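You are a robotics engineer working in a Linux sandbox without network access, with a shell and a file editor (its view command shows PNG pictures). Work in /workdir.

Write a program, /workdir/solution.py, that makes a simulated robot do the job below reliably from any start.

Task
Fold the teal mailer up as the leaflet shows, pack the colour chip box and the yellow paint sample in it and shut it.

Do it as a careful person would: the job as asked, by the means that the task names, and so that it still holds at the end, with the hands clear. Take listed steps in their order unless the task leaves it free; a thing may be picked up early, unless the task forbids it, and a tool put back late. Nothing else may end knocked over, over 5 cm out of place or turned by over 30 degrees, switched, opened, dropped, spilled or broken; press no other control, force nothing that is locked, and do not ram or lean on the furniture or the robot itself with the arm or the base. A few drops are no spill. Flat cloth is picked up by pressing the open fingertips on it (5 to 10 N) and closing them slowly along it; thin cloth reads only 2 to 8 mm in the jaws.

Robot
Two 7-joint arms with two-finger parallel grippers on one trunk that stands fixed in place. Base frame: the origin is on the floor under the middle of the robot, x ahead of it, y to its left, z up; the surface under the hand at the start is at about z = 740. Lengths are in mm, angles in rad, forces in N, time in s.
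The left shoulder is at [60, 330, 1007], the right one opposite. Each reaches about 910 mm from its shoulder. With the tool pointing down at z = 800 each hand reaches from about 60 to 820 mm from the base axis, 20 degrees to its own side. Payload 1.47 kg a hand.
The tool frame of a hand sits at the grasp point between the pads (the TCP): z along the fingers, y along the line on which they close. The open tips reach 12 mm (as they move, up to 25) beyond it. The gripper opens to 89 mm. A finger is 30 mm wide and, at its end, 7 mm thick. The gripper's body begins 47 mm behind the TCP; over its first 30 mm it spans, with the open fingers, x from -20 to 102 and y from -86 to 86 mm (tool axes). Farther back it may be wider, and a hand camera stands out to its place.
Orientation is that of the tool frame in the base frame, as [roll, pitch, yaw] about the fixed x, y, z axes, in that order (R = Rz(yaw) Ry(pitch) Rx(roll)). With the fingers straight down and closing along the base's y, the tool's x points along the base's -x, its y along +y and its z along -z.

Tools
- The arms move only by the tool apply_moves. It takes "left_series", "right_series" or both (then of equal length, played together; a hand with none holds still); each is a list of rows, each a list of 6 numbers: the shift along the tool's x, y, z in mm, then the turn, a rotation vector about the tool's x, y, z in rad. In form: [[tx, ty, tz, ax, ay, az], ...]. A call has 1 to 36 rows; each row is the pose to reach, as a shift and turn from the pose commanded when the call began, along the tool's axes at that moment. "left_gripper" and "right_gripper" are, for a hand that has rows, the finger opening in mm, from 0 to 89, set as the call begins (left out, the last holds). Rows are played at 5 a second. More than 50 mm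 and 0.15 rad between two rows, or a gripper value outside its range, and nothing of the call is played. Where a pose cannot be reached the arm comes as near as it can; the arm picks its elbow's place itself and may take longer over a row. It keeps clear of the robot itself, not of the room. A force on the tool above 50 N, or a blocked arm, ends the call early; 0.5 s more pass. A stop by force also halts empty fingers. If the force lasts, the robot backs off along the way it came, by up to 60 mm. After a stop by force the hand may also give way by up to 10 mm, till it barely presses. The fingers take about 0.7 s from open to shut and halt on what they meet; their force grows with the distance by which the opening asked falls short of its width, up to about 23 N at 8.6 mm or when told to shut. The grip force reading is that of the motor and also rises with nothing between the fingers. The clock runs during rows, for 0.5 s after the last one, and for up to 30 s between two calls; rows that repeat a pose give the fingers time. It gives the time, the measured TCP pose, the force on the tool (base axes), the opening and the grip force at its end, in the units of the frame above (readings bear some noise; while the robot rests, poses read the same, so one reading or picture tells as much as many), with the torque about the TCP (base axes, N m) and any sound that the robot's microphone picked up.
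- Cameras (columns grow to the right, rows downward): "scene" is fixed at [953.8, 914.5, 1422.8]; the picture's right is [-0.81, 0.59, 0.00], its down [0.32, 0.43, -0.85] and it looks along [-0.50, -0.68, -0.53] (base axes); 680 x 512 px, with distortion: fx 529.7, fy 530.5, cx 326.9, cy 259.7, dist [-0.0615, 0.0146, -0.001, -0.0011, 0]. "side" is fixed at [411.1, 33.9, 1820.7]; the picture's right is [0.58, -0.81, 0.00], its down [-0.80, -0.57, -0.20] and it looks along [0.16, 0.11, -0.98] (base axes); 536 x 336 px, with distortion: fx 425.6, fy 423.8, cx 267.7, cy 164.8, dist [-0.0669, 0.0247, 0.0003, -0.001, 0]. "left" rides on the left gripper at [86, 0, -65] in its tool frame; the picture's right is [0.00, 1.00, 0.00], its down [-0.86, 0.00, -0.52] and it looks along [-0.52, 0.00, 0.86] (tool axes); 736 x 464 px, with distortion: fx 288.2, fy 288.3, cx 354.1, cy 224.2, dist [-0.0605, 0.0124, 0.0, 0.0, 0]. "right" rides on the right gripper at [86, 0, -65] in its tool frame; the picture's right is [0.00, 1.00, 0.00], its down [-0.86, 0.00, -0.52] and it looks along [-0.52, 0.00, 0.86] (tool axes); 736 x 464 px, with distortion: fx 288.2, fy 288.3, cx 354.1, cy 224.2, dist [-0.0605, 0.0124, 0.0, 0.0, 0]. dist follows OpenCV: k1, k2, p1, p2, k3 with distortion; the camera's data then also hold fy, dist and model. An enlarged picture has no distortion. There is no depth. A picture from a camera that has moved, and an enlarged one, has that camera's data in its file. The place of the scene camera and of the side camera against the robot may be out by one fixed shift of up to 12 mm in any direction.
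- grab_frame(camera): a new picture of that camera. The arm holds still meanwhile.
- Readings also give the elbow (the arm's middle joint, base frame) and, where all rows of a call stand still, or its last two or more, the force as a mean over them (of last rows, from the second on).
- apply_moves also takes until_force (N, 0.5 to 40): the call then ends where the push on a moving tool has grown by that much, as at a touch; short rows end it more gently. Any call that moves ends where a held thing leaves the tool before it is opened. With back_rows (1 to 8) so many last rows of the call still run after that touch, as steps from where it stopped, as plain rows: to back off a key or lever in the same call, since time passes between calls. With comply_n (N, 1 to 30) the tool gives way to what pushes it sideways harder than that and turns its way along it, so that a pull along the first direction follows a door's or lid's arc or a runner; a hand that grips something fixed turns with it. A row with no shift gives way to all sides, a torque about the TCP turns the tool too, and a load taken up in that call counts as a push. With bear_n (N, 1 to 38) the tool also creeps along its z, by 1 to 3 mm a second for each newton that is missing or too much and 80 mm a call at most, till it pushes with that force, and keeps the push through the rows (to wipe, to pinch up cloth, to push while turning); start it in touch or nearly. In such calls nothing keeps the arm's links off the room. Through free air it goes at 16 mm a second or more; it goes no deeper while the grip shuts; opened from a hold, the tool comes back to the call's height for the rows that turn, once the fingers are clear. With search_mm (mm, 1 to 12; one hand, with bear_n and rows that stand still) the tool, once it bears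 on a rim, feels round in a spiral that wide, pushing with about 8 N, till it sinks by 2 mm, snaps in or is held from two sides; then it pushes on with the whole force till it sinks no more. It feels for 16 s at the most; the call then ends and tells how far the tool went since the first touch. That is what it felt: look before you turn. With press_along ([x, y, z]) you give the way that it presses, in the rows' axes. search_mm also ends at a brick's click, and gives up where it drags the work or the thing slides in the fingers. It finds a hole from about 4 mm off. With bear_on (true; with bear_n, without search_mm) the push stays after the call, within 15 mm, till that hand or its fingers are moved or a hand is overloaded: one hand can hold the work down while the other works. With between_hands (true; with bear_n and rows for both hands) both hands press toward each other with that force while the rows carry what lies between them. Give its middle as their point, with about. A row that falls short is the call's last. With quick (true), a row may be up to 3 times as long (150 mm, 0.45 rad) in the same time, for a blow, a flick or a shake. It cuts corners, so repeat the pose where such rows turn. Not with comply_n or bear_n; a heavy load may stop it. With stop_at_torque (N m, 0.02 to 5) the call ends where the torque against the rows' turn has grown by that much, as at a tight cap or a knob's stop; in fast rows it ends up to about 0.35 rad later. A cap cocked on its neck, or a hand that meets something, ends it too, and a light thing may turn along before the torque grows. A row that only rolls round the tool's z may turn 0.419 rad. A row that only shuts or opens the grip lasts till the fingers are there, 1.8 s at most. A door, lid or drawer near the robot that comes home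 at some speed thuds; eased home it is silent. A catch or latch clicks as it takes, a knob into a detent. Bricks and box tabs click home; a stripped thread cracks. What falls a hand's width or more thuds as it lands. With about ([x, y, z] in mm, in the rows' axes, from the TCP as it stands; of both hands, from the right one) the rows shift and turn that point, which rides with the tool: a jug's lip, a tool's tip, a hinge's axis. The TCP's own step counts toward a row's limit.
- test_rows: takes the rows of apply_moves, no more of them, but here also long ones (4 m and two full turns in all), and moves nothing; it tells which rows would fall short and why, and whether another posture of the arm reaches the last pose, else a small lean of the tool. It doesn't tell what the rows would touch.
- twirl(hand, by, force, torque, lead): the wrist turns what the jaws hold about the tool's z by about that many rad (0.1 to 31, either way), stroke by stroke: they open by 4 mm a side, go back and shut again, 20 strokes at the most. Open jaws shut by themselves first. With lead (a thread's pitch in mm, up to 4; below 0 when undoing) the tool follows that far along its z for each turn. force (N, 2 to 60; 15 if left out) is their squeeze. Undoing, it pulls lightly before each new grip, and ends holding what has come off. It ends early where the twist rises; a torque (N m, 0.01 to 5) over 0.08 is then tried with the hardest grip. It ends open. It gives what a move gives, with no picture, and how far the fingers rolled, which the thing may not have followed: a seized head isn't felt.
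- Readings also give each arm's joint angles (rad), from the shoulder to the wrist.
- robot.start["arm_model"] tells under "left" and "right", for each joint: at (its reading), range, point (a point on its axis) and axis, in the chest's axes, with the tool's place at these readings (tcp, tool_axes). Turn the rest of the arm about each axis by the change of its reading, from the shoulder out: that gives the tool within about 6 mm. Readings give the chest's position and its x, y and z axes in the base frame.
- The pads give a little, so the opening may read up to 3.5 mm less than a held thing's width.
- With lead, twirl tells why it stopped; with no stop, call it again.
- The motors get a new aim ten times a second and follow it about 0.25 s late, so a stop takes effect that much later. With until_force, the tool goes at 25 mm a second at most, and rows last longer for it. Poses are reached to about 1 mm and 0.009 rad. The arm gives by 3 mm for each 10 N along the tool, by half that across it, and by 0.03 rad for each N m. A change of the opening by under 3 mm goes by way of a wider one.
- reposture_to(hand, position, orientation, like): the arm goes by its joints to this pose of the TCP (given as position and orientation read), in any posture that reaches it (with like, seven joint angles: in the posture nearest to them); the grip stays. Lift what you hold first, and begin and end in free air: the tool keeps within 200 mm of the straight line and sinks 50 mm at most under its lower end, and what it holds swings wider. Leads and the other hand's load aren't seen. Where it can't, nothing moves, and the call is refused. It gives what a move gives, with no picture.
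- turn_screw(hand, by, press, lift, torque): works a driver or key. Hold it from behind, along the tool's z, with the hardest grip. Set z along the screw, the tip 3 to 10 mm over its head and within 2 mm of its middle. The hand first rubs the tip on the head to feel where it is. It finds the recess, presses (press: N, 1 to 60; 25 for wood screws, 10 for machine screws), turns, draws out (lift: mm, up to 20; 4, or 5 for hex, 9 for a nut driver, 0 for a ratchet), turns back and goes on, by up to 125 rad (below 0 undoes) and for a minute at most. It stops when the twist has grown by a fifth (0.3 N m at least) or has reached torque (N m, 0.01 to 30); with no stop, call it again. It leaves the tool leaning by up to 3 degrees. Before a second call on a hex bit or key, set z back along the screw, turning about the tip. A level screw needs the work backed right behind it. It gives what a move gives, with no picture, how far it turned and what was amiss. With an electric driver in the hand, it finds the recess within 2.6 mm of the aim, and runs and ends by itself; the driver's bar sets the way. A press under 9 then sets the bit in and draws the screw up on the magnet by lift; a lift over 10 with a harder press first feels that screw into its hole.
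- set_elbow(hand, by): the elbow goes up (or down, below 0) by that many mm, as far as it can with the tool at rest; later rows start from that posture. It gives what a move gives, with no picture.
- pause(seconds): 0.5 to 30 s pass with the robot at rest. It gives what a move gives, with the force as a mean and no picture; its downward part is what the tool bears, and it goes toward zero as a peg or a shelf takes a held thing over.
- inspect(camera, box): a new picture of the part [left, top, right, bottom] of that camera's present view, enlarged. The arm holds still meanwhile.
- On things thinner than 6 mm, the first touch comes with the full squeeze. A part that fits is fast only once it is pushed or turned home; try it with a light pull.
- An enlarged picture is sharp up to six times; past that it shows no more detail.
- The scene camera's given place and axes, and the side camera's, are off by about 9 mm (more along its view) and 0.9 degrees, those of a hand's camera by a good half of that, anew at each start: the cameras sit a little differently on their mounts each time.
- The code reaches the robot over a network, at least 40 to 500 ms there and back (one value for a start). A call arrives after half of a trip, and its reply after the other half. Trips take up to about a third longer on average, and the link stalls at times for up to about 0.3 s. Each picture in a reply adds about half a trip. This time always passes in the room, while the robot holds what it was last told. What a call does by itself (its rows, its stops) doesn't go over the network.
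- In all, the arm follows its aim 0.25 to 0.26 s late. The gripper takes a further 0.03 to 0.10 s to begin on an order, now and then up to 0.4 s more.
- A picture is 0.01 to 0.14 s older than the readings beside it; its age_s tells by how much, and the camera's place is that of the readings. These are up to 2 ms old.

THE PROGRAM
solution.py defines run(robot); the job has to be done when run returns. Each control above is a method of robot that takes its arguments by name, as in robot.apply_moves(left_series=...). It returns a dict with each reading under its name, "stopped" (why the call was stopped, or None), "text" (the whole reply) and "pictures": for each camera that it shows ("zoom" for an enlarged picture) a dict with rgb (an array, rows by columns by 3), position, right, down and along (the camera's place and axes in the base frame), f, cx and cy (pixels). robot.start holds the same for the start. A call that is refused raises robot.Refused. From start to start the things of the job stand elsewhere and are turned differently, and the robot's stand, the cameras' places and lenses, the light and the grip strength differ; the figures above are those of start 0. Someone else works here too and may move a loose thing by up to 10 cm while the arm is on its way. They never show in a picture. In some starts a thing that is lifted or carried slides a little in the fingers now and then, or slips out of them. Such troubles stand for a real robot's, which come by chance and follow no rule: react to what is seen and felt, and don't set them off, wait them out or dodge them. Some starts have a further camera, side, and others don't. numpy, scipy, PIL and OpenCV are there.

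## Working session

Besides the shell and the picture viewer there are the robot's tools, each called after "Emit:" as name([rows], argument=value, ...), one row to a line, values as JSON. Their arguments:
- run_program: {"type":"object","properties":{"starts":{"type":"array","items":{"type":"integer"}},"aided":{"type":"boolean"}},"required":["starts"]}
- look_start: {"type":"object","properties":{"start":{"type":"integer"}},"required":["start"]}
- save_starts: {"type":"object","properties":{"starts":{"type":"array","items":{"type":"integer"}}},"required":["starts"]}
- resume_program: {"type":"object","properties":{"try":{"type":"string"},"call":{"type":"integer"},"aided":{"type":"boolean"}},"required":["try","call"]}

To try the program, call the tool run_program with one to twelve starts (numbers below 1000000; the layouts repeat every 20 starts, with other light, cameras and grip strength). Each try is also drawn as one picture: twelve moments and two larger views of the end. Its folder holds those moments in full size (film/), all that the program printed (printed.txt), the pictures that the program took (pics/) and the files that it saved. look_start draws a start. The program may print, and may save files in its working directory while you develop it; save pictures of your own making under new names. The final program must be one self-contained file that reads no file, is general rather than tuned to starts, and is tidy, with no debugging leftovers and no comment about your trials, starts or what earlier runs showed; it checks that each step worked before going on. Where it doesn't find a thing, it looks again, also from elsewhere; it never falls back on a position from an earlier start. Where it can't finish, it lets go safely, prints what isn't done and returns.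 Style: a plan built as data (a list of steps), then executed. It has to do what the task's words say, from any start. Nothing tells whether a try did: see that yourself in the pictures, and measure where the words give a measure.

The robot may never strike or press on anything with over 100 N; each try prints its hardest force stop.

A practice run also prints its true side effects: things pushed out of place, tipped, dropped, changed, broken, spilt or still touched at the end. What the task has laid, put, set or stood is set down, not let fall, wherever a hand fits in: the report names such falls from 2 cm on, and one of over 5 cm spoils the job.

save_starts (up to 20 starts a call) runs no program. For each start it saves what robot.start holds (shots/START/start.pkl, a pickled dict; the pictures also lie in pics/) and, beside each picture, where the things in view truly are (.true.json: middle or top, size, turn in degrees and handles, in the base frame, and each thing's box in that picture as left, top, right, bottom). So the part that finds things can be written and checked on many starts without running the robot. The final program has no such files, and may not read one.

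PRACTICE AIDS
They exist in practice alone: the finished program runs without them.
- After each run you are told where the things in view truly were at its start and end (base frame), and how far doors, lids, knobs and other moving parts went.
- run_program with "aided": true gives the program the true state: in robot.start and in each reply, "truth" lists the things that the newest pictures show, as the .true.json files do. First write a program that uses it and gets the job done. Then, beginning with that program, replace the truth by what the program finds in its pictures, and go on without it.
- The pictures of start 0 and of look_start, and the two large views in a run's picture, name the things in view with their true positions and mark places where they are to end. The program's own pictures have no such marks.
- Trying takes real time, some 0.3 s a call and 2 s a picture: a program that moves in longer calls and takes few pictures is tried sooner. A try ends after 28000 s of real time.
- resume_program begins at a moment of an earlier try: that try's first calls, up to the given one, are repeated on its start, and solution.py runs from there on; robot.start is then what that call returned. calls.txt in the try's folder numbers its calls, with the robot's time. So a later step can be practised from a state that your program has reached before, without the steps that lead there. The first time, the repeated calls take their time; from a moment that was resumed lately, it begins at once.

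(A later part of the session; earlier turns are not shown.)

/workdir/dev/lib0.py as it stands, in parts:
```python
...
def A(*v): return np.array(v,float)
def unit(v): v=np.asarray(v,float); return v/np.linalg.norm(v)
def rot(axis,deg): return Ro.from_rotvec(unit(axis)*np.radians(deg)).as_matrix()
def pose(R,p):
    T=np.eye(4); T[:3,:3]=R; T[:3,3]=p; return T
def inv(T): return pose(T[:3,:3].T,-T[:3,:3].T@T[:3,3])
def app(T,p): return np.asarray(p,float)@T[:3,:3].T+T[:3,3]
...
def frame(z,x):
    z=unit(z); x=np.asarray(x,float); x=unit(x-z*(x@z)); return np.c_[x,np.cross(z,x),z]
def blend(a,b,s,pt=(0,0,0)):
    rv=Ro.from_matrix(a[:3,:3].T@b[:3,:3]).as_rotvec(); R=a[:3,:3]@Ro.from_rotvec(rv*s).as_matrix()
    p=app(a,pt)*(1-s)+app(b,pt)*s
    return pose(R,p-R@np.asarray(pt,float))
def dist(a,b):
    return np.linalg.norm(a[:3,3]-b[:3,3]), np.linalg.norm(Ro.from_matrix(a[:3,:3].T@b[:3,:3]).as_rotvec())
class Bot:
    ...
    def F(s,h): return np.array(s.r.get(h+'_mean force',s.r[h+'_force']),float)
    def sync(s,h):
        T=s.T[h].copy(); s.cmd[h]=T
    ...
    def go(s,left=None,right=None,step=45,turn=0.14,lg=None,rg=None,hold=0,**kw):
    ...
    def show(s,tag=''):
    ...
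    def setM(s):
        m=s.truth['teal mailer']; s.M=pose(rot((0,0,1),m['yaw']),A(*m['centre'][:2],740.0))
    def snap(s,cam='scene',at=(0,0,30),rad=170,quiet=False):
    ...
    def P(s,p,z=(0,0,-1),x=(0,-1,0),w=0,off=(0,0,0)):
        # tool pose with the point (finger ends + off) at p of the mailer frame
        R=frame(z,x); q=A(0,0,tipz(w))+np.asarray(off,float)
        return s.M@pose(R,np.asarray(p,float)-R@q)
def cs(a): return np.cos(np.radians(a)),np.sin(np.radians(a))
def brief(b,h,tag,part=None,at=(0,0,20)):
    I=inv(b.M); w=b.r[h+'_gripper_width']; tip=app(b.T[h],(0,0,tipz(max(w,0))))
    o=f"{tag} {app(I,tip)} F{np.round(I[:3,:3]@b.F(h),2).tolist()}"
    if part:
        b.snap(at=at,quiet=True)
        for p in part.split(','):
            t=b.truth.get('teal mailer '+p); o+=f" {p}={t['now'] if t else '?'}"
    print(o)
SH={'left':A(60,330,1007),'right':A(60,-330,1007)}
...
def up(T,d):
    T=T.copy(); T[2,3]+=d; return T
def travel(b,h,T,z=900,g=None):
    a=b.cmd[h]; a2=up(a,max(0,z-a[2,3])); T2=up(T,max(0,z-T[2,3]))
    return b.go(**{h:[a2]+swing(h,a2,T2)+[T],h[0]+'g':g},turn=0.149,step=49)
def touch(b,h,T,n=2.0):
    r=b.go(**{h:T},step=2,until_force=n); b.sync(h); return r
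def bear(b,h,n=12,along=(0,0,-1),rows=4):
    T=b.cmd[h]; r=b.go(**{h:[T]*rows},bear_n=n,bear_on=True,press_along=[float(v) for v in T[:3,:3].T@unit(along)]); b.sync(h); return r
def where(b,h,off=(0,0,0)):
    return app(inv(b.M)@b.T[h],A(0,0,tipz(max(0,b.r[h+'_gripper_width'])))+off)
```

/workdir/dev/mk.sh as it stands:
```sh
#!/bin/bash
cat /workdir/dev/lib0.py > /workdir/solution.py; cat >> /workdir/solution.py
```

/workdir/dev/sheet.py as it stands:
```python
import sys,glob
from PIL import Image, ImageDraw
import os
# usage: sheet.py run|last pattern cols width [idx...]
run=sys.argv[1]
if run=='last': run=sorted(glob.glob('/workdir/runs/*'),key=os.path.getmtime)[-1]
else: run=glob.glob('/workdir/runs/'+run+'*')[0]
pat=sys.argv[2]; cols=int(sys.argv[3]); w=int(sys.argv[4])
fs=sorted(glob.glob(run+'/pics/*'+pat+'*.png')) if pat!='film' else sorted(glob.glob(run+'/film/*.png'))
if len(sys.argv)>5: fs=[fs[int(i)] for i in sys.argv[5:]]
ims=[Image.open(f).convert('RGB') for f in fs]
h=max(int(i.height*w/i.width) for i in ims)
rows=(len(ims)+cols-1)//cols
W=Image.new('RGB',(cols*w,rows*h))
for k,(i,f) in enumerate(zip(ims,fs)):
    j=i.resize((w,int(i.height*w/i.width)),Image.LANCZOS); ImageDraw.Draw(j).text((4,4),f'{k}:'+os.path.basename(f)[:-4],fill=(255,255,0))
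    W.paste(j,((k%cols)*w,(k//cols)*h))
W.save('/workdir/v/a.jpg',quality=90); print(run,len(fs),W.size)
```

```bash
cd /workdir; dev/mk.sh <<'EOF'
def run(robot):
    b=Bot(robot); b.setM()
    L=lambda z: b.P((-45,-20,z),z=(0.6,0,-1),x=(-1,0,0),off=(15,0,0))
    travel(b,'left',L(15),g=0); touch(b,'left',L(-3)); bear(b,'left',12); b.show('hold')
    w=60
    def S(y,z,t=6,w=w): 
        c,s=cs(t); return b.P((45,y,z),z=(0,s,-c),x=(1,0,0),w=w,off=(0,w/2,0))
    def pr(tag,part=False):
        o=f"{tag} {where(b,'right',(0,w/2,0))} F{np.round(b.M[:3,:3].T@b.F('right'),1)} w{b.r['right_gripper_width']}"
        if part: b.snap(at=(0,-60,20),quiet=True); o+=f" ang {b.truth['teal mailer front wall']['now']}"
        print(o)
    travel(b,'right',S(-113,12),g=w); touch(b,'right',S(-113,-4)); p=where(b,'right',(0,w/2,0)); pr('table'); z0=p[2]-1
    for y in (-113,-111,-109,-108,-107,-106,-105):
        b.go(right=S(y,z0),hold=3); pr(y)
    r=-51.5+105
    def arc(a,r):
        c,s=cs(a); return S(-51.5-r*c,z0+r*s)
    for a in (1.5,3,5,7,10,15,20,30):
        b.go(right=arc(a,r),step=3,hold=3); pr(a,True)
    if b.truth['teal mailer front wall']['now']<10: return
    def pin(a,r,w):
        c,s=cs(a); return b.P((45,-51.5-r*c,1.5+r*s),z=(0,c,-s),x=(1,0,0),w=w)
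    b.go(right=[arc(45,r-2),arc(60,r-6),arc(75,r-10),pin(90,35,w)@pose(np.eye(3),(0,-w/2+1.5,0))],step=8,hold=2); brief(b,'right',90,'front wall',(0,-60,20))
    b.go(right=pin(90,25,0),rg=0,step=5,hold=4); b.show('pinch')
    travel(b,'left',b.P((-200,-20,150),x=(-1,0,0)))
    for a in (100,110,120,130):
        b.go(right=pin(a,25,0),turn=0.05,hold=2); brief(b,'right',a,'front wall',(0,-30,20))
    b.go(right=[pin(a,25,0) for a in (120,110,100,90,80)],turn=0.1,hold=2); b.go(rg=40,hold=2); b.snap()
EOF
```

```text
(no output)
```

Emit:
run_program(starts=[9], aided=true)

```text
start 9: the program ran to its end; ended at 63 s after 30 calls; force stops 0; side effects: sample box is still touched; picture: runs/015_start9/film.png
truly, at the start (base frame, mm): teal mailer middle [504.0, 56.0, 741.0], turned -100.0 degrees; colour chip box middle [534.0, -185.0, 748.0], turned -107.0 degrees; teal mailer inside top [508.0, 55.0, 743.0], turned -100.0 degrees; yellow paint sample middle [611.0, 310.0, 750.0], turned 91.0 degrees; teal mailer left inner wall middle [536.0, 231.0, 741.0], turned to -0.0 degrees (shut 90.0, open 0.0); teal mailer left wall top middle [531.0, 199.0, 741.0], turned to -0.0 degrees (shut 90.0, open 0.0); teal mailer left front ear middle [445.0, 171.0, 741.0], turned to -0.0 degrees (shut 90.0, open 0.0); teal mailer right inner wall middle [472.0, -119.0, 741.0], turned to -0.0 degrees (shut 90.0, open 0.0); teal mailer left outer wall middle [525.0, 167.0, 741.0], turned to -0.0 degrees (shut 90.0, open 0.0); teal mailer right wall top middle [478.0, -87.0, 741.0], turned to -0.0 degrees (shut 90.0, open 0.0); teal mailer right outer wall middle [484.0, -55.0, 741.0], turned to -0.0 degrees (shut 90.0, open 0.0); teal mailer right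 front ear middle [407.0, -30.0, 741.0], turned to -0.0 degrees (shut 90.0, open 0.0); teal mailer right back ear middle [564.0, -59.0, 741.0], turned to 0.0 degrees (shut 90.0, open 0.0); teal mailer left back ear middle [601.0, 142.0, 741.0], turned to 0.0 degrees (shut 90.0, open 0.0); teal mailer front wall middle [425.0, 71.0, 741.0], turned to 0.0 degrees (shut 90.0, open 0.0); teal mailer right lid wing middle [645.0, -65.0, 741.0], turned to 0.0 degrees (shut 90.0, open 0.0)
truly, at the end (base frame, mm): teal mailer middle [508.0, 56.0, 741.0], turned -99.0 degrees; colour chip box middle [534.0, -185.0, 748.0], turned -107.0 degrees; teal mailer inside top [512.0, 55.0, 743.0], turned -99.0 degrees; yellow paint sample middle [611.0, 310.0, 750.0], turned 91.0 degrees; teal mailer front wall middle [428.0, 69.0, 742.0], turned to 0.8 degrees (shut 90.0, open 0.0); teal mailer right front ear middle [413.0, -32.0, 742.0], turned to 0.0 degrees (shut 90.0, open 0.0); teal mailer left outer wall middle [526.0, 167.0, 741.0], turned to 0.0 degrees (shut 90.0, open 0.0); teal mailer left front ear middle [446.0, 170.0, 742.0], turned to 0.0 degrees (shut 90.0, open 0.0); teal mailer left wall top middle [531.0, 200.0, 742.0], turned to -0.0 degrees (shut 90.0, open 0.0); teal mailer right outer wall middle [489.0, -56.0, 742.0], turned to 0.0 degrees (shut 90.0, open 0.0); teal mailer back wall middle [588.0, 43.0, 742.0], turned to 0.0 degrees (shut 90.0, open 0.0); teal mailer left back ear middle [603.0, 144.0, 742.0], turned to 0.0 degrees (shut 90.0, open 0.0); teal mailer right wall top middle [484.0, -88.0, 742.0], turned to -0.0 degrees (shut 90.0, open 0.0); teal mailer left inner wall middle [536.0, 231.0, 742.0], turned to -0.0 degrees (shut 90.0, open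 0.0); teal mailer right inner wall middle [479.0, -120.0, 742.0], turned to -0.0 degrees (shut 90.0, open 0.0); teal mailer right back ear middle [570.0, -58.0, 742.0], turned to -0.0 degrees (shut 90.0, open 0.0)
truly, parts that move: teal mailer left inner wall turns from 90 (shut) to 0 (open) degrees: -0 at the start, -0 to -0 on the way, -0 at the end; teal mailer left wall top turns from 90 (shut) to 0 (open) degrees: -0 at the start, -0 to -0 on the way, -0 at the end; teal mailer left front ear turns from 90 (shut) to 0 (open) degrees: -0 at the start, -0 to -0 on the way, 0 at the end; teal mailer right inner wall turns from 90 (shut) to 0 (open) degrees: -0 at the start, -0 to -0 on the way, -0 at the end; teal mailer left outer wall turns from 90 (shut) to 0 (open) degrees: -0 at the start, -0 to -0 on the way, 0 at the end; teal mailer right wall top turns from 90 (shut) to 0 (open) degrees: -0 at the start, -0 to -0 on the way, -0 at the end; teal mailer right outer wall turns from 90 (shut) to 0 (open) degrees: -0 at the start, -0 to -0 on the way, 0 at the end; teal mailer right front ear turns from 90 (shut) to 0 (open) degrees: -0 at the start, -0 to -0 on the way, 0 at the end
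  STOP: stopped in row 8 (left hand): the force on the tool changed by as much
[hold] t=15.2 | L tip[-32.  -20.   10.3] e[0. 0. 0.] F[-0.9 -4.8 11.6] w0.0 | R tip[198.  -27.5 288.9] e[ 0.1 -0.3  0.1] F[-0.   0.   0.1] w88.8
  STOP: stopped in row 8 (right hand): the force on the tool changed by as muc
table [  44.7 -112.8    0.7] F[-0.5  0.   1.4] w59.9
-113 [  44.8 -112.9    0.6] F[0.2 0.4 2.2] w59.9
-111 [  44.8 -112.3    0.6] F[-0.3 -2.   2.8] w60.2
-109 [  44.9 -109.8    0.9] F[-0.2 -1.6  3.4] w60.2
-108 [  45.2 -109.4    0.7] F[-0.2 -2.4  2.9] w60.2
-107 [  45.2 -109.2    0.8] F[-0.5 -2.8  3.3] w60.6
-106 [  45.2 -107.9    1. ] F[-0.1 -3.4  3.2] w60.6
-105 [  45.2 -107.8    1. ] F[ 1.  -3.9  3.9] w60.6
1.5 [  45.9 -107.2    0.8] F[ 0.3 -2.3  0.8] w60.1 ang 0.0
3 [  46.2 -106.5    1.5] F[ 0.5 -2.7 -0. ] w60.1 ang 0.7
5 [  46.  -106.     3.6] F[ 1.1 -3.  -0.7] w60.1 ang 2.2
7 [  45.4 -104.8    6.4] F[ 0.3 -0.   0.1] w59.9 ang 0.9
10 [  45.  -104.1    8.7] F[ 0.1 -0.2  0.2] w59.9 ang 0.9
15 [  45.7 -103.7   13.1] F[ 0.   0.1 -0.1] w59.9 ang 0.8
20 [  45.5 -102.4   18. ] F[ 0.  -0.1 -0.1] w59.9 ang 0.8
30 [ 45.5 -97.4  26.7] F[-0.  -0.1 -0.3] w59.9 ang 0.8
```

```bash
cd /workdir; dev/mk.sh <<'EOF'
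def run(robot):
    b=Bot(robot); b.setM(); X=28
    L=lambda z: b.P((X-10,30,z),z=(0,-0.45,-1),x=(0,1,0),off=(15,0,0),w=70)
    travel(b,'left',L(15),g=70); touch(b,'left',L(-3)); bear(b,'left',20); b.show('hold')
    w=30
    def S(y,z,t=10,w=w): 
        c,s=cs(t); return b.P((X,y,z),z=(0,s,-c),x=(1,0,0),w=w,off=(0,w/2,0))
    def pr(tag,part=False):
        o=f"{tag} {where(b,'right',(0,w/2,0))} F{np.round(b.M[:3,:3].T@b.F('right'),1)} w{b.r['right_gripper_width']}"
        if part: b.snap(at=(0,-60,20),quiet=True); o+=f" ang {b.truth['teal mailer front wall']['now']}"
        print(o)
    travel(b,'right',S(-114,12),g=w); touch(b,'right',S(-114,-4)); p=where(b,'right',(0,w/2,0)); pr('table'); z0=p[2]-0.7
    r=53
    def arc(a,r):
        c,s=cs(a); return S(-51.5-r*c,z0+r*s)
    b.go(right=[S(-110,z0),arc(0,r),arc(0,r)]+[arc(a,r) for a in (2,4,7,10,15,20)],hold=2); pr(20,True); b.show()
    b.go(right=[arc(a,r) for a in (25,30)],hold=2); pr(30,True)
    if b.truth['teal mailer front wall']['now']<10: return
    def pin(a,r,w):
        c,s=cs(a); return b.P((X,-51.5-r*c,1.5+r*s),z=(0,c,-s),x=(1,0,0),w=w)
    b.go(right=[arc(45,r-2),arc(60,r-6),arc(75,r-10),pin(88,35,w)@pose(np.eye(3),(0,-w/2+1.5,0))],step=8,hold=2); brief(b,'right',90,'front wall',(0,-60,20))
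    b.go(right=pin(88,25,0),rg=0,step=5,hold=4); b.show('pinch')
    travel(b,'left',b.P((-200,60,150),x=(0,1,0)))
    for a in (100,110,120,130,140):
        b.go(right=pin(a,25,0),turn=0.05,hold=2); brief(b,'right',a,'front wall',(0,-30,20))
    b.go(right=[pin(a,25,0) for a in (130,120,110,100,90,80)],turn=0.1,hold=2); b.go(rg=40,hold=2); b.snap()
EOF
```

```text
(no output)
```

Emit:
run_program(starts=[9], aided=true)

```text
start 9: the program ran to its end; ended at 15 s after 4 calls; force stops 0; side effects: sample box is still touched; picture: runs/016_start9/film.png
truly, at the start (base frame, mm): teal mailer middle [504.0, 56.0, 741.0], turned -100.0 degrees; colour chip box middle [534.0, -185.0, 748.0], turned -107.0 degrees; teal mailer inside top [508.0, 55.0, 743.0], turned -100.0 degrees; yellow paint sample middle [611.0, 310.0, 750.0], turned 91.0 degrees; teal mailer left inner wall middle [536.0, 231.0, 741.0], turned to -0.0 degrees (shut 90.0, open 0.0); teal mailer left wall top middle [531.0, 199.0, 741.0], turned to -0.0 degrees (shut 90.0, open 0.0); teal mailer left front ear middle [445.0, 171.0, 741.0], turned to -0.0 degrees (shut 90.0, open 0.0); teal mailer right inner wall middle [472.0, -119.0, 741.0], turned to -0.0 degrees (shut 90.0, open 0.0); teal mailer left outer wall middle [525.0, 167.0, 741.0], turned to -0.0 degrees (shut 90.0, open 0.0); teal mailer right wall top middle [478.0, -87.0, 741.0], turned to -0.0 degrees (shut 90.0, open 0.0); teal mailer right outer wall middle [484.0, -55.0, 741.0], turned to -0.0 degrees (shut 90.0, open 0.0); teal mailer right front ear middle [407.0, -30.0, 741.0], turned to -0.0 degrees (shut 90.0, open 0.0); teal mailer right back ear middle [564.0, -59.0, 741.0], turned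 to 0.0 degrees (shut 90.0, open 0.0); teal mailer left back ear middle [601.0, 142.0, 741.0], turned to 0.0 degrees (shut 90.0, open 0.0); teal mailer front wall middle [425.0, 71.0, 741.0], turned to 0.0 degrees (shut 90.0, open 0.0); teal mailer right lid wing middle [645.0, -65.0, 741.0], turned to 0.0 degrees (shut 90.0, open 0.0)
truly, at the end (base frame, mm): teal mailer middle [506.0, 55.0, 741.0], turned -100.0 degrees; colour chip box middle [534.0, -185.0, 748.0], turned -107.0 degrees; teal mailer inside top [510.0, 55.0, 743.0], turned -100.0 degrees; yellow paint sample middle [611.0, 310.0, 750.0], turned 91.0 degrees; teal mailer back wall middle [586.0, 41.0, 741.0], turned to 0.0 degrees (shut 90.0, open 0.0); teal mailer right outer wall middle [485.0, -56.0, 742.0], turned to 0.1 degrees (shut 90.0, open 0.0); teal mailer right back ear middle [565.0, -60.0, 742.0], turned to 0.0 degrees (shut 90.0, open 0.0); teal mailer front wall middle [426.0, 70.0, 742.0], turned to 0.0 degrees (shut 90.0, open 0.0); teal mailer right wall top middle [479.0, -88.0, 742.0], turned to -0.0 degrees (shut 90.0, open 0.0); teal mailer left back ear middle [602.0, 142.0, 742.0], turned to 0.0 degrees (shut 90.0, open 0.0); teal mailer right front ear middle [409.0, -31.0, 742.0], turned to 0.0 degrees (shut 90.0, open 0.0); teal mailer left outer wall middle [526.0, 167.0, 742.0], turned to 0.0 degrees (shut 90.0, open 0.0); teal mailer lid middle [664.0, 27.0, 742.0], turned to -0.0 degrees (shut 90.0, open 0.0); teal mailer right lid wing middle [647.0, -65.0, 742.0], turned to -0.0 degrees (shut 90.0, open 0.0); teal mailer left front ear middle [446.0, 171.0, 742.0], turned to 0.0 degrees (shut 90.0, open 0.0); teal mailer right inner wall middle [474.0, -119.0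, 742.0], turned to -0.0 degrees (shut 90.0, open 0.0)
truly, parts that move: teal mailer left inner wall turns from 90 (shut) to 0 (open) degrees: -0 at the start, -0 to -0 on the way, -0 at the end; teal mailer left wall top turns from 90 (shut) to 0 (open) degrees: -0 at the start, -0 to -0 on the way, -0 at the end; teal mailer left front ear turns from 90 (shut) to 0 (open) degrees: -0 at the start, -0 to -0 on the way, 0 at the end; teal mailer right inner wall turns from 90 (shut) to 0 (open) degrees: -0 at the start, -0 to -0 on the way, -0 at the end; teal mailer left outer wall turns from 90 (shut) to 0 (open) degrees: -0 at the start, -0 to -0 on the way, 0 at the end; teal mailer right wall top turns from 90 (shut) to 0 (open) degrees: -0 at the start, -0 to -0 on the way, -0 at the end; teal mailer right outer wall turns from 90 (shut) to 0 (open) degrees: -0 at the start, -0 to 0.1 on the way, 0.1 at the end; teal mailer right front ear turns from 90 (shut) to 0 (open) degrees: -0 at the start, -0 to -0 on the way, 0 at the end
  STOP: stopped in row 8 (left hand): the force on the tool changed by as much
[hold] t=12.0 | L tip[18.8 18.2  8.7] e[0. 0. 0.] F[-1.3 -7.1 17.7] w71.5 | R tip[198.  -27.7 289. ] e[ 0.1 -0.5  0.2] F[ 0.2  0.1 -0.1] w88.8
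  NOTE: right hand out of reach, approached as far as the arm can: row 8 (row 8: the arm would meet the other arm; short by 4.0 mm and 0.07 rad)
```

```bash
cd /workdir; ls runs/016_start9/film; python3 dev/sheet.py 016 film 2 600 -2 -1
```

```text
00_0s.png
01_0s.png
02_7s.png
03_7s.png
04_7s.png
05_7s.png
06_15s.png
07_15s.png
08_15s.png
09_15s.png
10_15s.png
11_15s.png
/workdir/runs/016_start9 2 (1200, 375)
```

View /workdir/v/a.jpg

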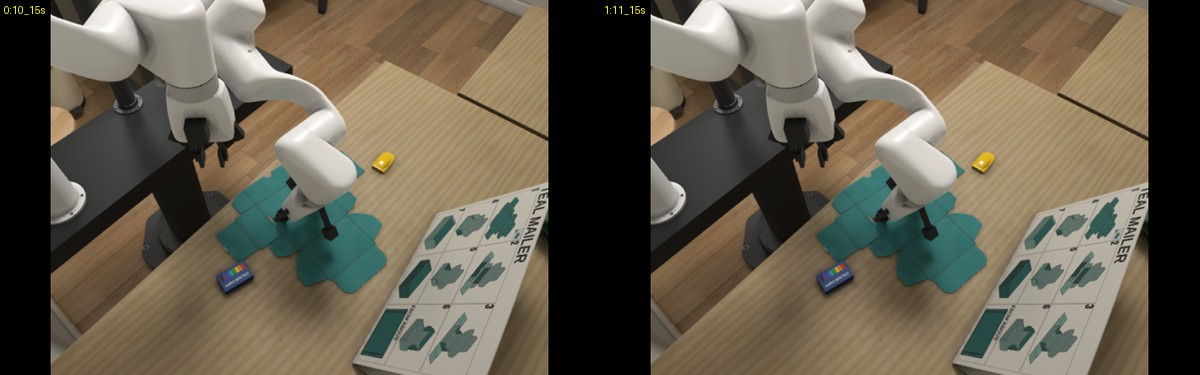

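```bash
cd /workdir
cat >> dev/lib0.py <<'EOF'
def hold(b,h,T,n=18,k=0.45):
    touch(b,h,up(T,-6)); d=T[:3,3]-SH[h]; d[2]=0
    bear(b,h,n,-k*unit(d)+A(0,0,-1),rows=6)
def fineM(b,z=740.0):
    m=b.truth['teal mailer']; ys=[m['yaw']]
    for k,o in (('front wall',180),('back wall',0),('right outer wall',-90),('left outer wall',90)):
        t=b.truth.get('teal mailer '+k)
        if t: ys.append(m['yaw']+(np.degrees(np.arctan2(t['axis'][1],t['axis'][0]))-o-m['yaw']+180)%360-180)
    b.M=pose(rot((0,0,1),np.mean(ys)),A(*m['centre'][:2],z))
def carry(b,h,name,to,yaw):
    t=b.truth[name]; w=t['size'][1]+25
    def G(p,yw,z): c,s=cs(yw); return pose(frame((0,0,-1),(c,s,0)),A(p[0],p[1],740+z+24.5))
    d=A(*t['centre'])-SH[h]; y0=t['yaw'] if np.dot(cs(t['yaw']),d[:2])>0 else t['yaw']+180
    travel(b,h,G(t['centre'],y0,4),g=w); b.go(**{h[0]+'g':0},hold=4)
    travel(b,h,G(to,yaw,4.5),z=830); b.go(**{h[0]+'g':w},hold=3); b.go(**{h:up(b.cmd[h],120)})
def home(b,h,g=None,z=960):
    s=1 if h=='left' else -1
    travel(b,h,pose(frame((0,0,-1),(1,0,0)),(430,s*340,z)),z=z,g=g)
def drag(b,h,to,yaw,x,at=(0,20),w=80,n=12):
    M0=b.M.copy(); D=lambda z: b.P((*at,z),x=x,w=w)
    travel(b,h,D(12),g=w,z=960); hold(b,h,D(3),n); b.show('drag from')
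    G=inv(M0)@b.T[h]; M1=pose(rot((0,0,1),yaw),A(*to,740)); d,a=dist(M0,M1); N=int(max(d/12,a/0.06))+1
    Ts=[blend(M0,M1,(i+1)/N,(0,40,0))@G for i in range(N)]
    b.go(**{h:Ts},hold=2,bear_n=n); b.M=M1; b.show('drag to'); b.sync(h)
    b.go(**{h:up(b.cmd[h],40)},step=10)
EOF
dev/mk.sh <<'EOF'
def run(robot):
    b=Bot(robot); fineM(b)
    carry(b,'right','colour chip box',(660,-400),0); home(b,'right')
    drag(b,'left',(500,0),180,x=(-0.3,1,0)); home(b,'left'); b.snap(); fineM(b); print(b.M[:3,3])
    X=-28
    H=lambda z: b.P((X,30,z),z=(0,-0.45,-1),x=(0,1,0),off=(15,0,0),w=70)
    travel(b,'right',H(15),g=70); hold(b,'right',H(3)); b.show('hold')
    def S(y,z,t=0):
        c,s=cs(t); return b.P((X,y,z),z=(0,s,-c),x=(0,-1,0),off=(-15,0,0))
    def pr(tag,part=False):
        o=f"{tag} {where(b,'left',(-15,0,0))} F{np.round(b.M[:3,:3].T@b.F('left'),1)}"
        if part: b.snap(at=(0,-60,20),quiet=True); o+=f" ang {b.truth['teal mailer front wall']['now']}"
        print(o)
    travel(b,'left',S(-114,12),g=0); touch(b,'left',S(-114,-4)); p=where(b,'left',(-15,0,0)); pr('table'); z0=p[2]-0.5
    r=53
    def arc(a,r,t=0):
        c,s=cs(a); return S(-51.5-r*c-1.5*s,z0+r*s,t)
    b.go(left=[S(-110,z0),arc(0,r),arc(0,r)]+[arc(a,r) for a in (2,4,7,10,15,20,25,30)],hold=2); pr(30,True); b.show()
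    if b.truth['teal mailer front wall']['now']<10: return
    b.go(left=[arc(40,52,10),arc(50,50,20),arc(60,48,28),arc(75,48,33),arc(90,48,33)],step=8,hold=2); pr(90,True)
    for a in (100,110,120,130,140):
        b.go(left=arc(a,48,33),step=5,hold=2); pr(a,True)
    b.go(left=[arc(a,48,33) for a in (130,120,110,100,90,80,70,60)],hold=2); b.snap()
EOF
```

```text
(no output)
```

Emit:
run_program(starts=[9], aided=true)

```text
start 9: the program ran to its end; ended at 67 s after 20 calls; force stops 0; side effects: sample box is still touched; picture: runs/017_start9/film.png
truly, at the start (base frame, mm): teal mailer middle [504.0, 56.0, 741.0], turned -100.0 degrees; colour chip box middle [534.0, -185.0, 748.0], turned -107.0 degrees; teal mailer inside top [508.0, 55.0, 743.0], turned -100.0 degrees; yellow paint sample middle [611.0, 310.0, 750.0], turned 91.0 degrees; teal mailer left inner wall middle [536.0, 231.0, 741.0], turned to -0.0 degrees (shut 90.0, open 0.0); teal mailer left wall top middle [531.0, 199.0, 741.0], turned to -0.0 degrees (shut 90.0, open 0.0); teal mailer left front ear middle [445.0, 171.0, 741.0], turned to -0.0 degrees (shut 90.0, open 0.0); teal mailer right inner wall middle [472.0, -119.0, 741.0], turned to -0.0 degrees (shut 90.0, open 0.0); teal mailer left outer wall middle [525.0, 167.0, 741.0], turned to -0.0 degrees (shut 90.0, open 0.0); teal mailer right wall top middle [478.0, -87.0, 741.0], turned to -0.0 degrees (shut 90.0, open 0.0); teal mailer right outer wall middle [484.0, -55.0, 741.0], turned to -0.0 degrees (shut 90.0, open 0.0); teal mailer right front ear middle [407.0, -30.0, 741.0], turned to -0.0 degrees (shut 90.0, open 0.0); teal mailer right back ear middle [564.0, -59.0, 741.0], turned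 to 0.0 degrees (shut 90.0, open 0.0); teal mailer left back ear middle [601.0, 142.0, 741.0], turned to 0.0 degrees (shut 90.0, open 0.0); teal mailer front wall middle [425.0, 71.0, 741.0], turned to 0.0 degrees (shut 90.0, open 0.0); teal mailer right lid wing middle [645.0, -65.0, 741.0], turned to 0.0 degrees (shut 90.0, open 0.0)
truly, at the end (base frame, mm): teal mailer middle [510.0, 30.0, 741.0], turned -109.0 degrees; colour chip box middle [660.0, -401.0, 748.0], turned -180.0 degrees; teal mailer inside top [514.0, 29.0, 743.0], turned -109.0 degrees; yellow paint sample middle [611.0, 310.0, 750.0], turned 91.0 degrees; teal mailer front wall middle [434.0, 57.0, 742.0], turned to 0.1 degrees (shut 90.0, open 0.0); teal mailer back wall middle [587.0, 4.0, 742.0], turned to 0.1 degrees (shut 90.0, open 0.0); teal mailer left outer wall middle [547.0, 137.0, 742.0], turned to 0.0 degrees (shut 90.0, open 0.0); teal mailer left front ear middle [468.0, 153.0, 742.0], turned to 0.2 degrees (shut 90.0, open 0.0); teal mailer left back ear middle [619.0, 101.0, 742.0], turned to 0.2 degrees (shut 90.0, open 0.0); teal mailer left wall top middle [558.0, 168.0, 742.0], turned to -0.0 degrees (shut 90.0, open 0.0); teal mailer lid middle [662.0, -22.0, 742.0], turned to -0.0 degrees (shut 90.0, open 0.0); teal mailer right back ear middle [552.0, -92.0, 742.0], turned to 0.2 degrees (shut 90.0, open 0.0); teal mailer right front ear middle [402.0, -41.0, 742.0], turned to 0.0 degrees (shut 90.0, open 0.0); teal mailer right outer wall middle [473.0, -77.0, 742.0], turned to 0.0 degrees (shut 90.0, open 0.0); teal mailer left lid wing middle [692.0, 66.0, 742.0], turned to 0.1 degrees (shut 90.0, open 0.0); teal mailer left inner wall middle [568.0, 198.0, 742.0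], turned to -0.0 degrees (shut 90.0, open 0.0)
truly, parts that move: teal mailer left inner wall turns from 90 (shut) to 0 (open) degrees: -0 at the start, -0 to -0 on the way, -0 at the end; teal mailer left wall top turns from 90 (shut) to 0 (open) degrees: -0 at the start, -0 to -0 on the way, -0 at the end; teal mailer left front ear turns from 90 (shut) to 0 (open) degrees: -0 at the start, -0 to 0.2 on the way, 0.2 at the end; teal mailer right inner wall turns from 90 (shut) to 0 (open) degrees: -0 at the start, -0 to -0 on the way, -0 at the end; teal mailer left outer wall turns from 90 (shut) to 0 (open) degrees: -0 at the start, -0 to -0 on the way, 0 at the end; teal mailer right wall top turns from 90 (shut) to 0 (open) degrees: -0 at the start, -0 to -0 on the way, -0 at the end; teal mailer right outer wall turns from 90 (shut) to 0 (open) degrees: -0 at the start, -0 to -0 on the way, 0 at the end; teal mailer right front ear turns from 90 (shut) to 0 (open) degrees: -0 at the start, -0 to -0 on the way, 0 at the end
  STOP: stopped in row 7 (left hand): the force on the tool changed by as much
[drag from] t=29.5 | L tip[-0.7 20.3  2.8] e[0. 0. 0.] F[ 0.3  0.7 10.5] w81.3 | R tip[402.7  -1.3 201.8] e[-0.2  0.7  0.3] F[-0.1 -0.   0. ] w69.9
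[drag to] t=36.4 | L tip[ 0.3 17.9 -3.1] e[ 1.  -2.4 -6.2] F[ 0.9 -3.7 10.3] w82.0 | R tip[ 69.3 339.8 201.9] e[-0.7 -0.2  0.4] F[0. 0. 0.] w69.9
  STOP: stopped in row 3 (left hand): the held thing left the tool; the comman
      BASE [ -9. -30.   2.] yaw -109.0 tilt 0
[509.  30. 740.]
  STOP: stopped in row 8 (right hand): the force on the tool changed by as muc
[hold] t=51.7 | L tip[-269.6 -174.6  202.6] e[-1.4 -0.3 -1.9] F[ 0.  -0.   0.1] w79.8 | R tip[-26.9  16.2   8.3] e[0. 0. 0.] F[ 0.5 -0.2 14.3] w71.9
  STOP: stopped in row 7 (left hand): the force on the tool changed by as much
table [ -28.9 -115.5    0.3] F[-1.3 -0.5 -0.4]
30 [-28.4 -98.2  26.6] F[ 0.2 -0.   0.2] ang 0.1
[] t=65.5 | L tip[ -28.3 -113.2   26.6] e[-0.4 -0.   0.3] F[ 0.2 -0.   0.2] w0.1 | R tip[-26.9  16.9   8.2] e[-0.   0.6 -0.1] F[-0.   0.9 18.8] w71.9
```

```bash
cd /workdir; cat runs/017_start9/calls.txt | cut -c1-150; python3 dev/sheet.py 017 film 3 500 3 4 5 6 7 10
```

```text
1 4.9 s apply_moves
2 7.3 s apply_moves
3 11.1 s apply_moves
4 13.3 s apply_moves
5 14.9 s apply_moves
6 17.8 s apply_moves
7 25.0 s apply_moves
8 27.3 s apply_moves
9 29.5 s apply_moves
10 36.4 s apply_moves
11 37.9 s apply_moves
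12 42.2 s apply_moves
13 42.7 s inspect
14 46.9 s apply_moves
15 49.5 s apply_moves
16 51.7 s apply_moves
17 59.4 s apply_moves
18 61.9 s apply_moves
19 65.5 s apply_moves
20 66.0 s inspect
/workdir/runs/017_start9 6 (1500, 624)
```

View /workdir/v/a.jpg

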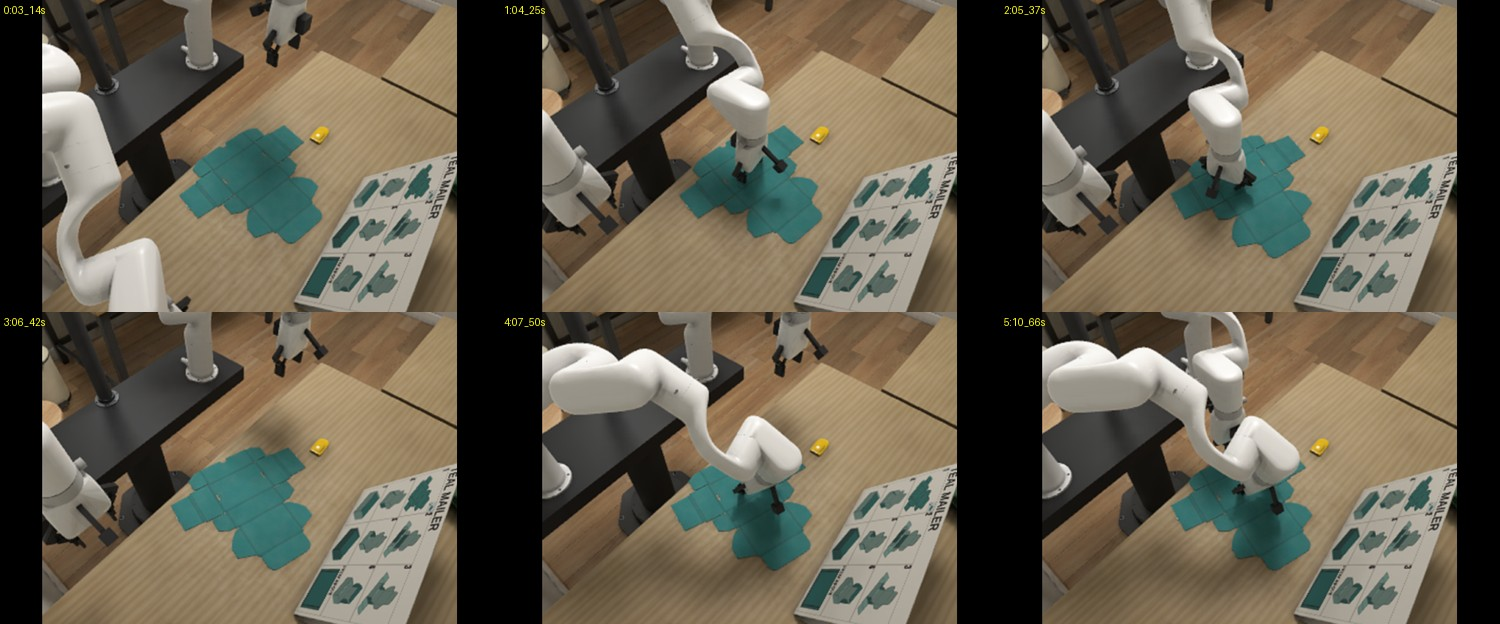

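```bash
cd /workdir; python3 -c "
from PIL import Image
a=Image.open('runs/017_start9/film/05_37s.png'); print(a.size)
b=Image.open('runs/017_start9/film/04_25s.png')
W=Image.new('RGB',(1400,600)); w,h=a.size
for i,m in enumerate((b,a)): W.paste(m.crop((int(w*.3),int(h*.4),int(w*.62),int(h*.4+w*.32*6/7))).resize((700,600),Image.LANCZOS),(700*i,0))
W.save('v/a.jpg',quality=92)"; grep -n "" runs/013_start9/printed.txt | cut -c1-250 | head -20
```

```text
(640, 400)
1:[press] t=5.3 | L tip[-0.6 -0.1  2.9] e[-0.6 -0.1  4.5] F[ 0.5 -2.4  7.7] w81.3 | R tip[198.  -27.4 288.8] e[ 0.  -0.2  0. ] F[ 0.2 -0.   0.1] w88.8
2:  STOP: stopped in row 8 (left hand): the held thing left the tool; the comman
3:[dragged] t=7.9 | L tip[-18.2  22.    3.3] e[0. 0. 0.] F[-0.8 -0.7  2. ] w80.0 | R tip[134.3  -2.5 288.8] e[ 0.1 -0.3  0. ] F[0.1 0.9 0.6] w88.8
4:      BASE [-31.  26.   1.] yaw -95.0 tilt 0
5:  NOTE: right hand out of reach, approached as far as the arm can: row 1 (row 1: joint 2, 7 at its end (1 is at the shoulder); short by 5.0 mm and 0.105 rad)
```

View /workdir/v/a.jpg

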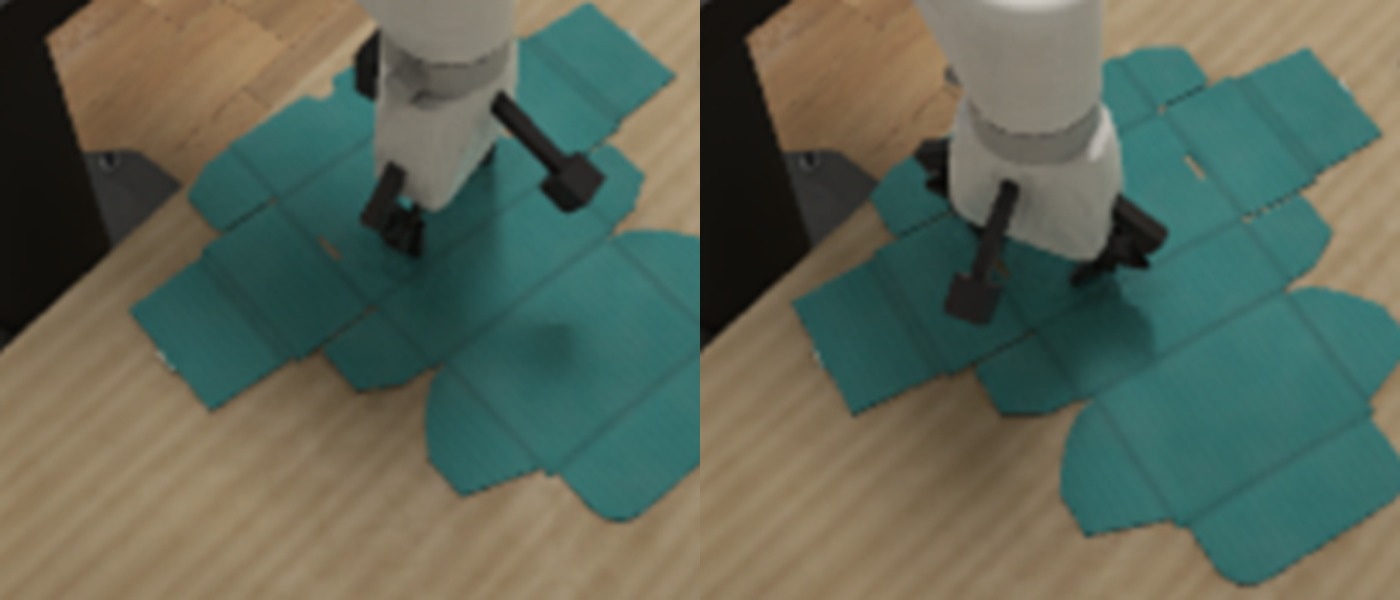

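```bash
cd /workdir; dev/mk.sh <<'EOF'
def run(robot):
    b=Bot(robot); fineM(b); h='left'
    def pr(tag,base=True):
        o=f"{tag} {where(b,h)} F{np.round(b.M[:3,:3].T@b.F(h),1)} T{b.r[h+'_wrist_torque']} w{b.r[h+'_gripper_width']}"
        if base:
            b.snap(quiet=True); m=b.truth['teal mailer']; o+=f" base {app(inv(b.M),m['centre'])} {m['yaw']}"
        print(o)
    def trial(tag,p,w,n,z=(0,0,-1),base=True,s=1):
        D=lambda dx,dz: b.P((p[0]+dx,p[1],p[2]+dz),z=z,x=(0,1,0),w=w)
        travel(b,h,D(0,14),g=w,z=810); hold(b,h,D(0,0),n); pr(tag+' press',base); T=b.cmd[h].copy()
        for k in (1,2):
            T=T.copy(); T[:3,3]=b.T[h][:3,3]+s*b.M[:3,0]*20; b.sync(h)
            b.go(**{h:T},step=4,bear_n=n); pr(tag+' slid',base)
        b.sync(h); b.go(**{h:up(b.cmd[h],15)}); b.sync(h)
    trial('table',(-200,-85,0),0,8,base=False)
    trial('closed',(-20,20,3),0,8)
    trial('open',(20,20,3),80,8,s=-1)
    trial('closed20',(-20,20,3),0,20)
    trial('tilt',(20,20,3),0,8,z=(0.5,0,-1),s=-1)
EOF
```

```text
(no output)
```

Emit:
run_program(starts=[9], aided=true)

```text
start 9: the program ran to its end; ended at 77 s after 42 calls; force stops 0; side effects: none; picture: runs/018_start9/film.png
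truly, at the start (base frame, mm): teal mailer middle [504.0, 56.0, 741.0], turned -100.0 degrees; colour chip box middle [534.0, -185.0, 748.0], turned -107.0 degrees; teal mailer inside top [508.0, 55.0, 743.0], turned -100.0 degrees; yellow paint sample middle [611.0, 310.0, 750.0], turned 91.0 degrees; teal mailer left inner wall middle [536.0, 231.0, 741.0], turned to -0.0 degrees (shut 90.0, open 0.0); teal mailer left wall top middle [531.0, 199.0, 741.0], turned to -0.0 degrees (shut 90.0, open 0.0); teal mailer left front ear middle [445.0, 171.0, 741.0], turned to -0.0 degrees (shut 90.0, open 0.0); teal mailer right inner wall middle [472.0, -119.0, 741.0], turned to -0.0 degrees (shut 90.0, open 0.0); teal mailer left outer wall middle [525.0, 167.0, 741.0], turned to -0.0 degrees (shut 90.0, open 0.0); teal mailer right wall top middle [478.0, -87.0, 741.0], turned to -0.0 degrees (shut 90.0, open 0.0); teal mailer right outer wall middle [484.0, -55.0, 741.0], turned to -0.0 degrees (shut 90.0, open 0.0); teal mailer right front ear middle [407.0, -30.0, 741.0], turned to -0.0 degrees (shut 90.0, open 0.0); teal mailer right back ear middle [564.0, -59.0, 741.0], turned to 0.0 degrees (shut 90.0, open 0.0); teal mailer left back ear middle [601.0, 142.0, 741.0], turned to 0.0 degrees (shut 90.0, open 0.0); teal mailer front wall middle [425.0, 71.0, 741.0], turned to 0.0 degrees (shut 90.0, open 0.0); teal mailer right lid wing middle [645.0, -65.0, 741.0], turned to 0.0 degrees (shut 90.0, open 0.0)
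truly, at the end (base frame, mm): teal mailer middle [507.0, 52.0, 742.0], turned -101.0 degrees; colour chip box middle [534.0, -185.0, 748.0], turned -107.0 degrees; teal mailer inside top [511.0, 52.0, 743.0], turned -101.0 degrees; yellow paint sample middle [611.0, 310.0, 750.0], turned 91.0 degrees; teal mailer back wall middle [587.0, 37.0, 742.0], turned to 0.0 degrees (shut 90.0, open 0.0); teal mailer left outer wall middle [528.0, 163.0, 742.0], turned to 0.2 degrees (shut 90.0, open 0.0); teal mailer left back ear middle [604.0, 138.0, 742.0], turned to 0.1 degrees (shut 90.0, open 0.0); teal mailer front wall middle [428.0, 67.0, 742.0], turned to 0.2 degrees (shut 90.0, open 0.0); teal mailer left wall top middle [534.0, 196.0, 742.0], turned to -0.0 degrees (shut 90.0, open 0.0); teal mailer left front ear middle [448.0, 168.0, 742.0], turned to 0.0 degrees (shut 90.0, open 0.0); teal mailer left inner wall middle [540.0, 227.0, 742.0], turned to -0.0 degrees (shut 90.0, open 0.0); teal mailer right outer wall middle [486.0, -59.0, 742.0], turned to -0.0 degrees (shut 90.0, open 0.0); teal mailer right back ear middle [566.0, -63.0, 742.0], turned to 0.0 degrees (shut 90.0, open 0.0); teal mailer lid middle [665.0, 22.0, 742.0], turned to -0.0 degrees (shut 90.0, open 0.0); teal mailer left lid wing middle [682.0, 114.0, 742.0], turned to 0.1 degrees (shut 90.0, open 0.0); teal mailer right front ear middle [410.0, -33.0, 742.0], turned to 0.0 degrees (shut 90.0, open 0.0)
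truly, parts that move: teal mailer left inner wall turns from 90 (shut) to 0 (open) degrees: -0 at the start, -0 to -0 on the way, -0 at the end; teal mailer left wall top turns from 90 (shut) to 0 (open) degrees: -0 at the start, -0 to -0 on the way, -0 at the end; teal mailer left front ear turns from 90 (shut) to 0 (open) degrees: -0 at the start, -0 to -0 on the way, 0 at the end; teal mailer right inner wall turns from 90 (shut) to 0 (open) degrees: -0 at the start, -0 to -0 on the way, -0 at the end; teal mailer left outer wall turns from 90 (shut) to 0 (open) degrees: -0 at the start, -0 to 0.4 on the way, 0.2 at the end; teal mailer right wall top turns from 90 (shut) to 0 (open) degrees: -0 at the start, -0 to -0 on the way, 0 at the end; teal mailer right outer wall turns from 90 (shut) to 0 (open) degrees: -0 at the start, -0 to 0.3 on the way, -0 at the end; teal mailer right front ear turns from 90 (shut) to 0 (open) degrees: -0 at the start, -0 to -0 on the way, 0 at the end
  STOP: stopped in row 9 (left hand): the force on the tool changed by as much
table press [-199.7  -84.9    0. ] F[-0.2 -2.3  9.6] T[0.02, 0.06, -0.06] w0.0
table slid [-181.4  -84.9   -0.1] F[-4.6 -0.9  8.8] T[0.12, 0.05, -0.05] w0.0
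table slid [-161.2  -85.3    0.1] F[-3.9 -0.7  8.6] T[0.09, 0.07, -0.09] w0.0
  STOP: stopped in row 9 (left hand): the force on the tool changed by as much
closed press [-20.3  20.6   2.7] F[-0.4 -1.4  8.3] T[0.04, 0.09, -0.01] w0.0 base [-0.2  1.   1. ] -100.0
closed slid [-2.8 20.1  2.9] F[-4.4  0.1  8.9] T[0.06, 0.02, 0.0] w0.0 base [8.9 1.6 1. ] -100.0
closed slid [19.  18.7  3. ] F[-3.  -0.4  6.8] T[0.13, -0.04, -0.01] w0.0 base [19.9  2.6  1. ] -100.0
  STOP: stopped in row 9 (left hand): the force on the tool changed by as much
open press [19.5 20.7  3.3] F[ 0.  -0.1  8.2] T[-0.1, 0.03, 0.04] w75.5 base [19.9  2.6  1. ] -100.0
  STOP: stopped in row 5 (left hand): the held thing left the tool; the comman
open slid [ 5.6 19.3  3.5] F[-0.1 -0.5  1.3] T[0.03, 0.03, 0.04] w80.0 base [14.   1.5  1. ] -100.0
open slid [-10.9  20.8   2.9] F[ 3.1 -1.2  7.5] T[-0.25, 0.13, 0.01] w81.2 base [5.5 3.  1. ] -101.0
  STOP: stopped in row 1 (left hand): the held thing left the tool; the comman
  STOP: stopped in row 9 (left hand): the force on the tool changed by as much
closed20 press [-20.1  20.8   2.5] F[-0.5 -0.5 17.3] T[0.03, 0.17, -0.04] w0.1 base [4.6 2.9 1. ] -101.0
closed20 slid [-6.4 20.3  2.8] F[-7.7 -1.4 21. ] T[0.21, 0.11, -0.02] w0.1 base [12.6  3.3  1. ] -101.0
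closed20 slid [15.6 19.3  2.8] F[-5.7 -1.6 18.8] T[0.18, 0.12, -0.16] w0.1 base [25.6  4.7  1. ] -100.0
  STOP: stopped in row 9 (left hand): the force on the tool changed by as much
tilt press [19.9 20.3  4.1] F[0.5 0.9 6.7] T[-0.08, 0.02, -0.04] w0.1 base [25.8  3.7  1. ] -100.0
tilt slid [ 6.7 19.9  3.9] F[ 4.5 -0.5 12.8] T[-0.15, 0.06, 0.01] w0.1 base [17.7  3.2  1. ] -101.0
tilt slid [-12.1  20.8   3.6] F[ 6.3 -0.4 14.5] T[-0.23, 0.12, 0.01] w0.1 base [6.4 4.2 1. ] -101.0
```

```bash
cd /workdir
dev/mk.sh <<'EOF'
def run(robot):
    b=Bot(robot); fineM(b); X=28
    L=lambda z: b.P((X,30,z),z=(1,-0.2,-1),x=(1,0,1),off=(-15,0,0))
    w=30
    def S(y,z,t=8,w=w): 
        c,s=cs(t); return b.P((X,y,z),z=(0,s,-c),x=(1,0,0),w=w,off=(0,w/2,0))
    def pr(tag,part=False):
        o=f"{tag} {where(b,'right',(0,w/2,0))} F{np.round(b.M[:3,:3].T@b.F('right'),1)} w{b.r['right_gripper_width']}"
        if part: b.snap(at=(0,-60,20),quiet=True); o+=f" ang {b.truth['teal mailer front wall']['now']}"
        print(o)
    travel(b,'right',S(-114,40),g=w,z=960)
    travel(b,'left',L(15),g=0); hold(b,'left',L(3),20); b.show('hold')
    b.go(right=S(-114,8)); touch(b,'right',S(-114,-4)); p=where(b,'right',(0,w/2,0)); pr('table'); z0=p[2]-0.7
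    r=53
    def arc(a,r):
        c,s=cs(a); return S(-51.5-r*c,z0+r*s)
    b.go(right=[S(-110,z0),arc(0,r),arc(0,r)]+[arc(a,r) for a in (2,4,7,10,15,20)],hold=2); pr(20,True); b.show()
    b.go(right=[arc(a,r) for a in (25,30)],hold=2); pr(30,True)
    if b.truth['teal mailer front wall']['now']<10: return
    def pin(a,r,w):
        c,s=cs(a); return b.P((X,-51.5-r*c,1.5+r*s),z=(0,c,-s),x=(1,0,0),w=w)
    b.go(right=[arc(45,r-2),arc(60,r-6),arc(75,r-10),pin(88,35,w)@pose(np.eye(3),(0,-w/2+1.5,0))],step=8,hold=2); brief(b,'right',90,'front wall',(0,-60,20))
    b.go(right=pin(88,25,0),rg=0,step=5,hold=4); b.show('pinch')
    b.go(left=up(b.cmd['left'],30)); home(b,'left')
    for a in (100,110,120,130):
        b.go(right=pin(a,25,0),turn=0.05,hold=2); brief(b,'right',a,'front wall',(0,-30,20))
    b.go(right=[pin(a,25,0) for a in (120,110,100,90,80)],turn=0.1,hold=2); b.go(rg=40,hold=2); b.snap()
EOF
```

```text
(no output)
```

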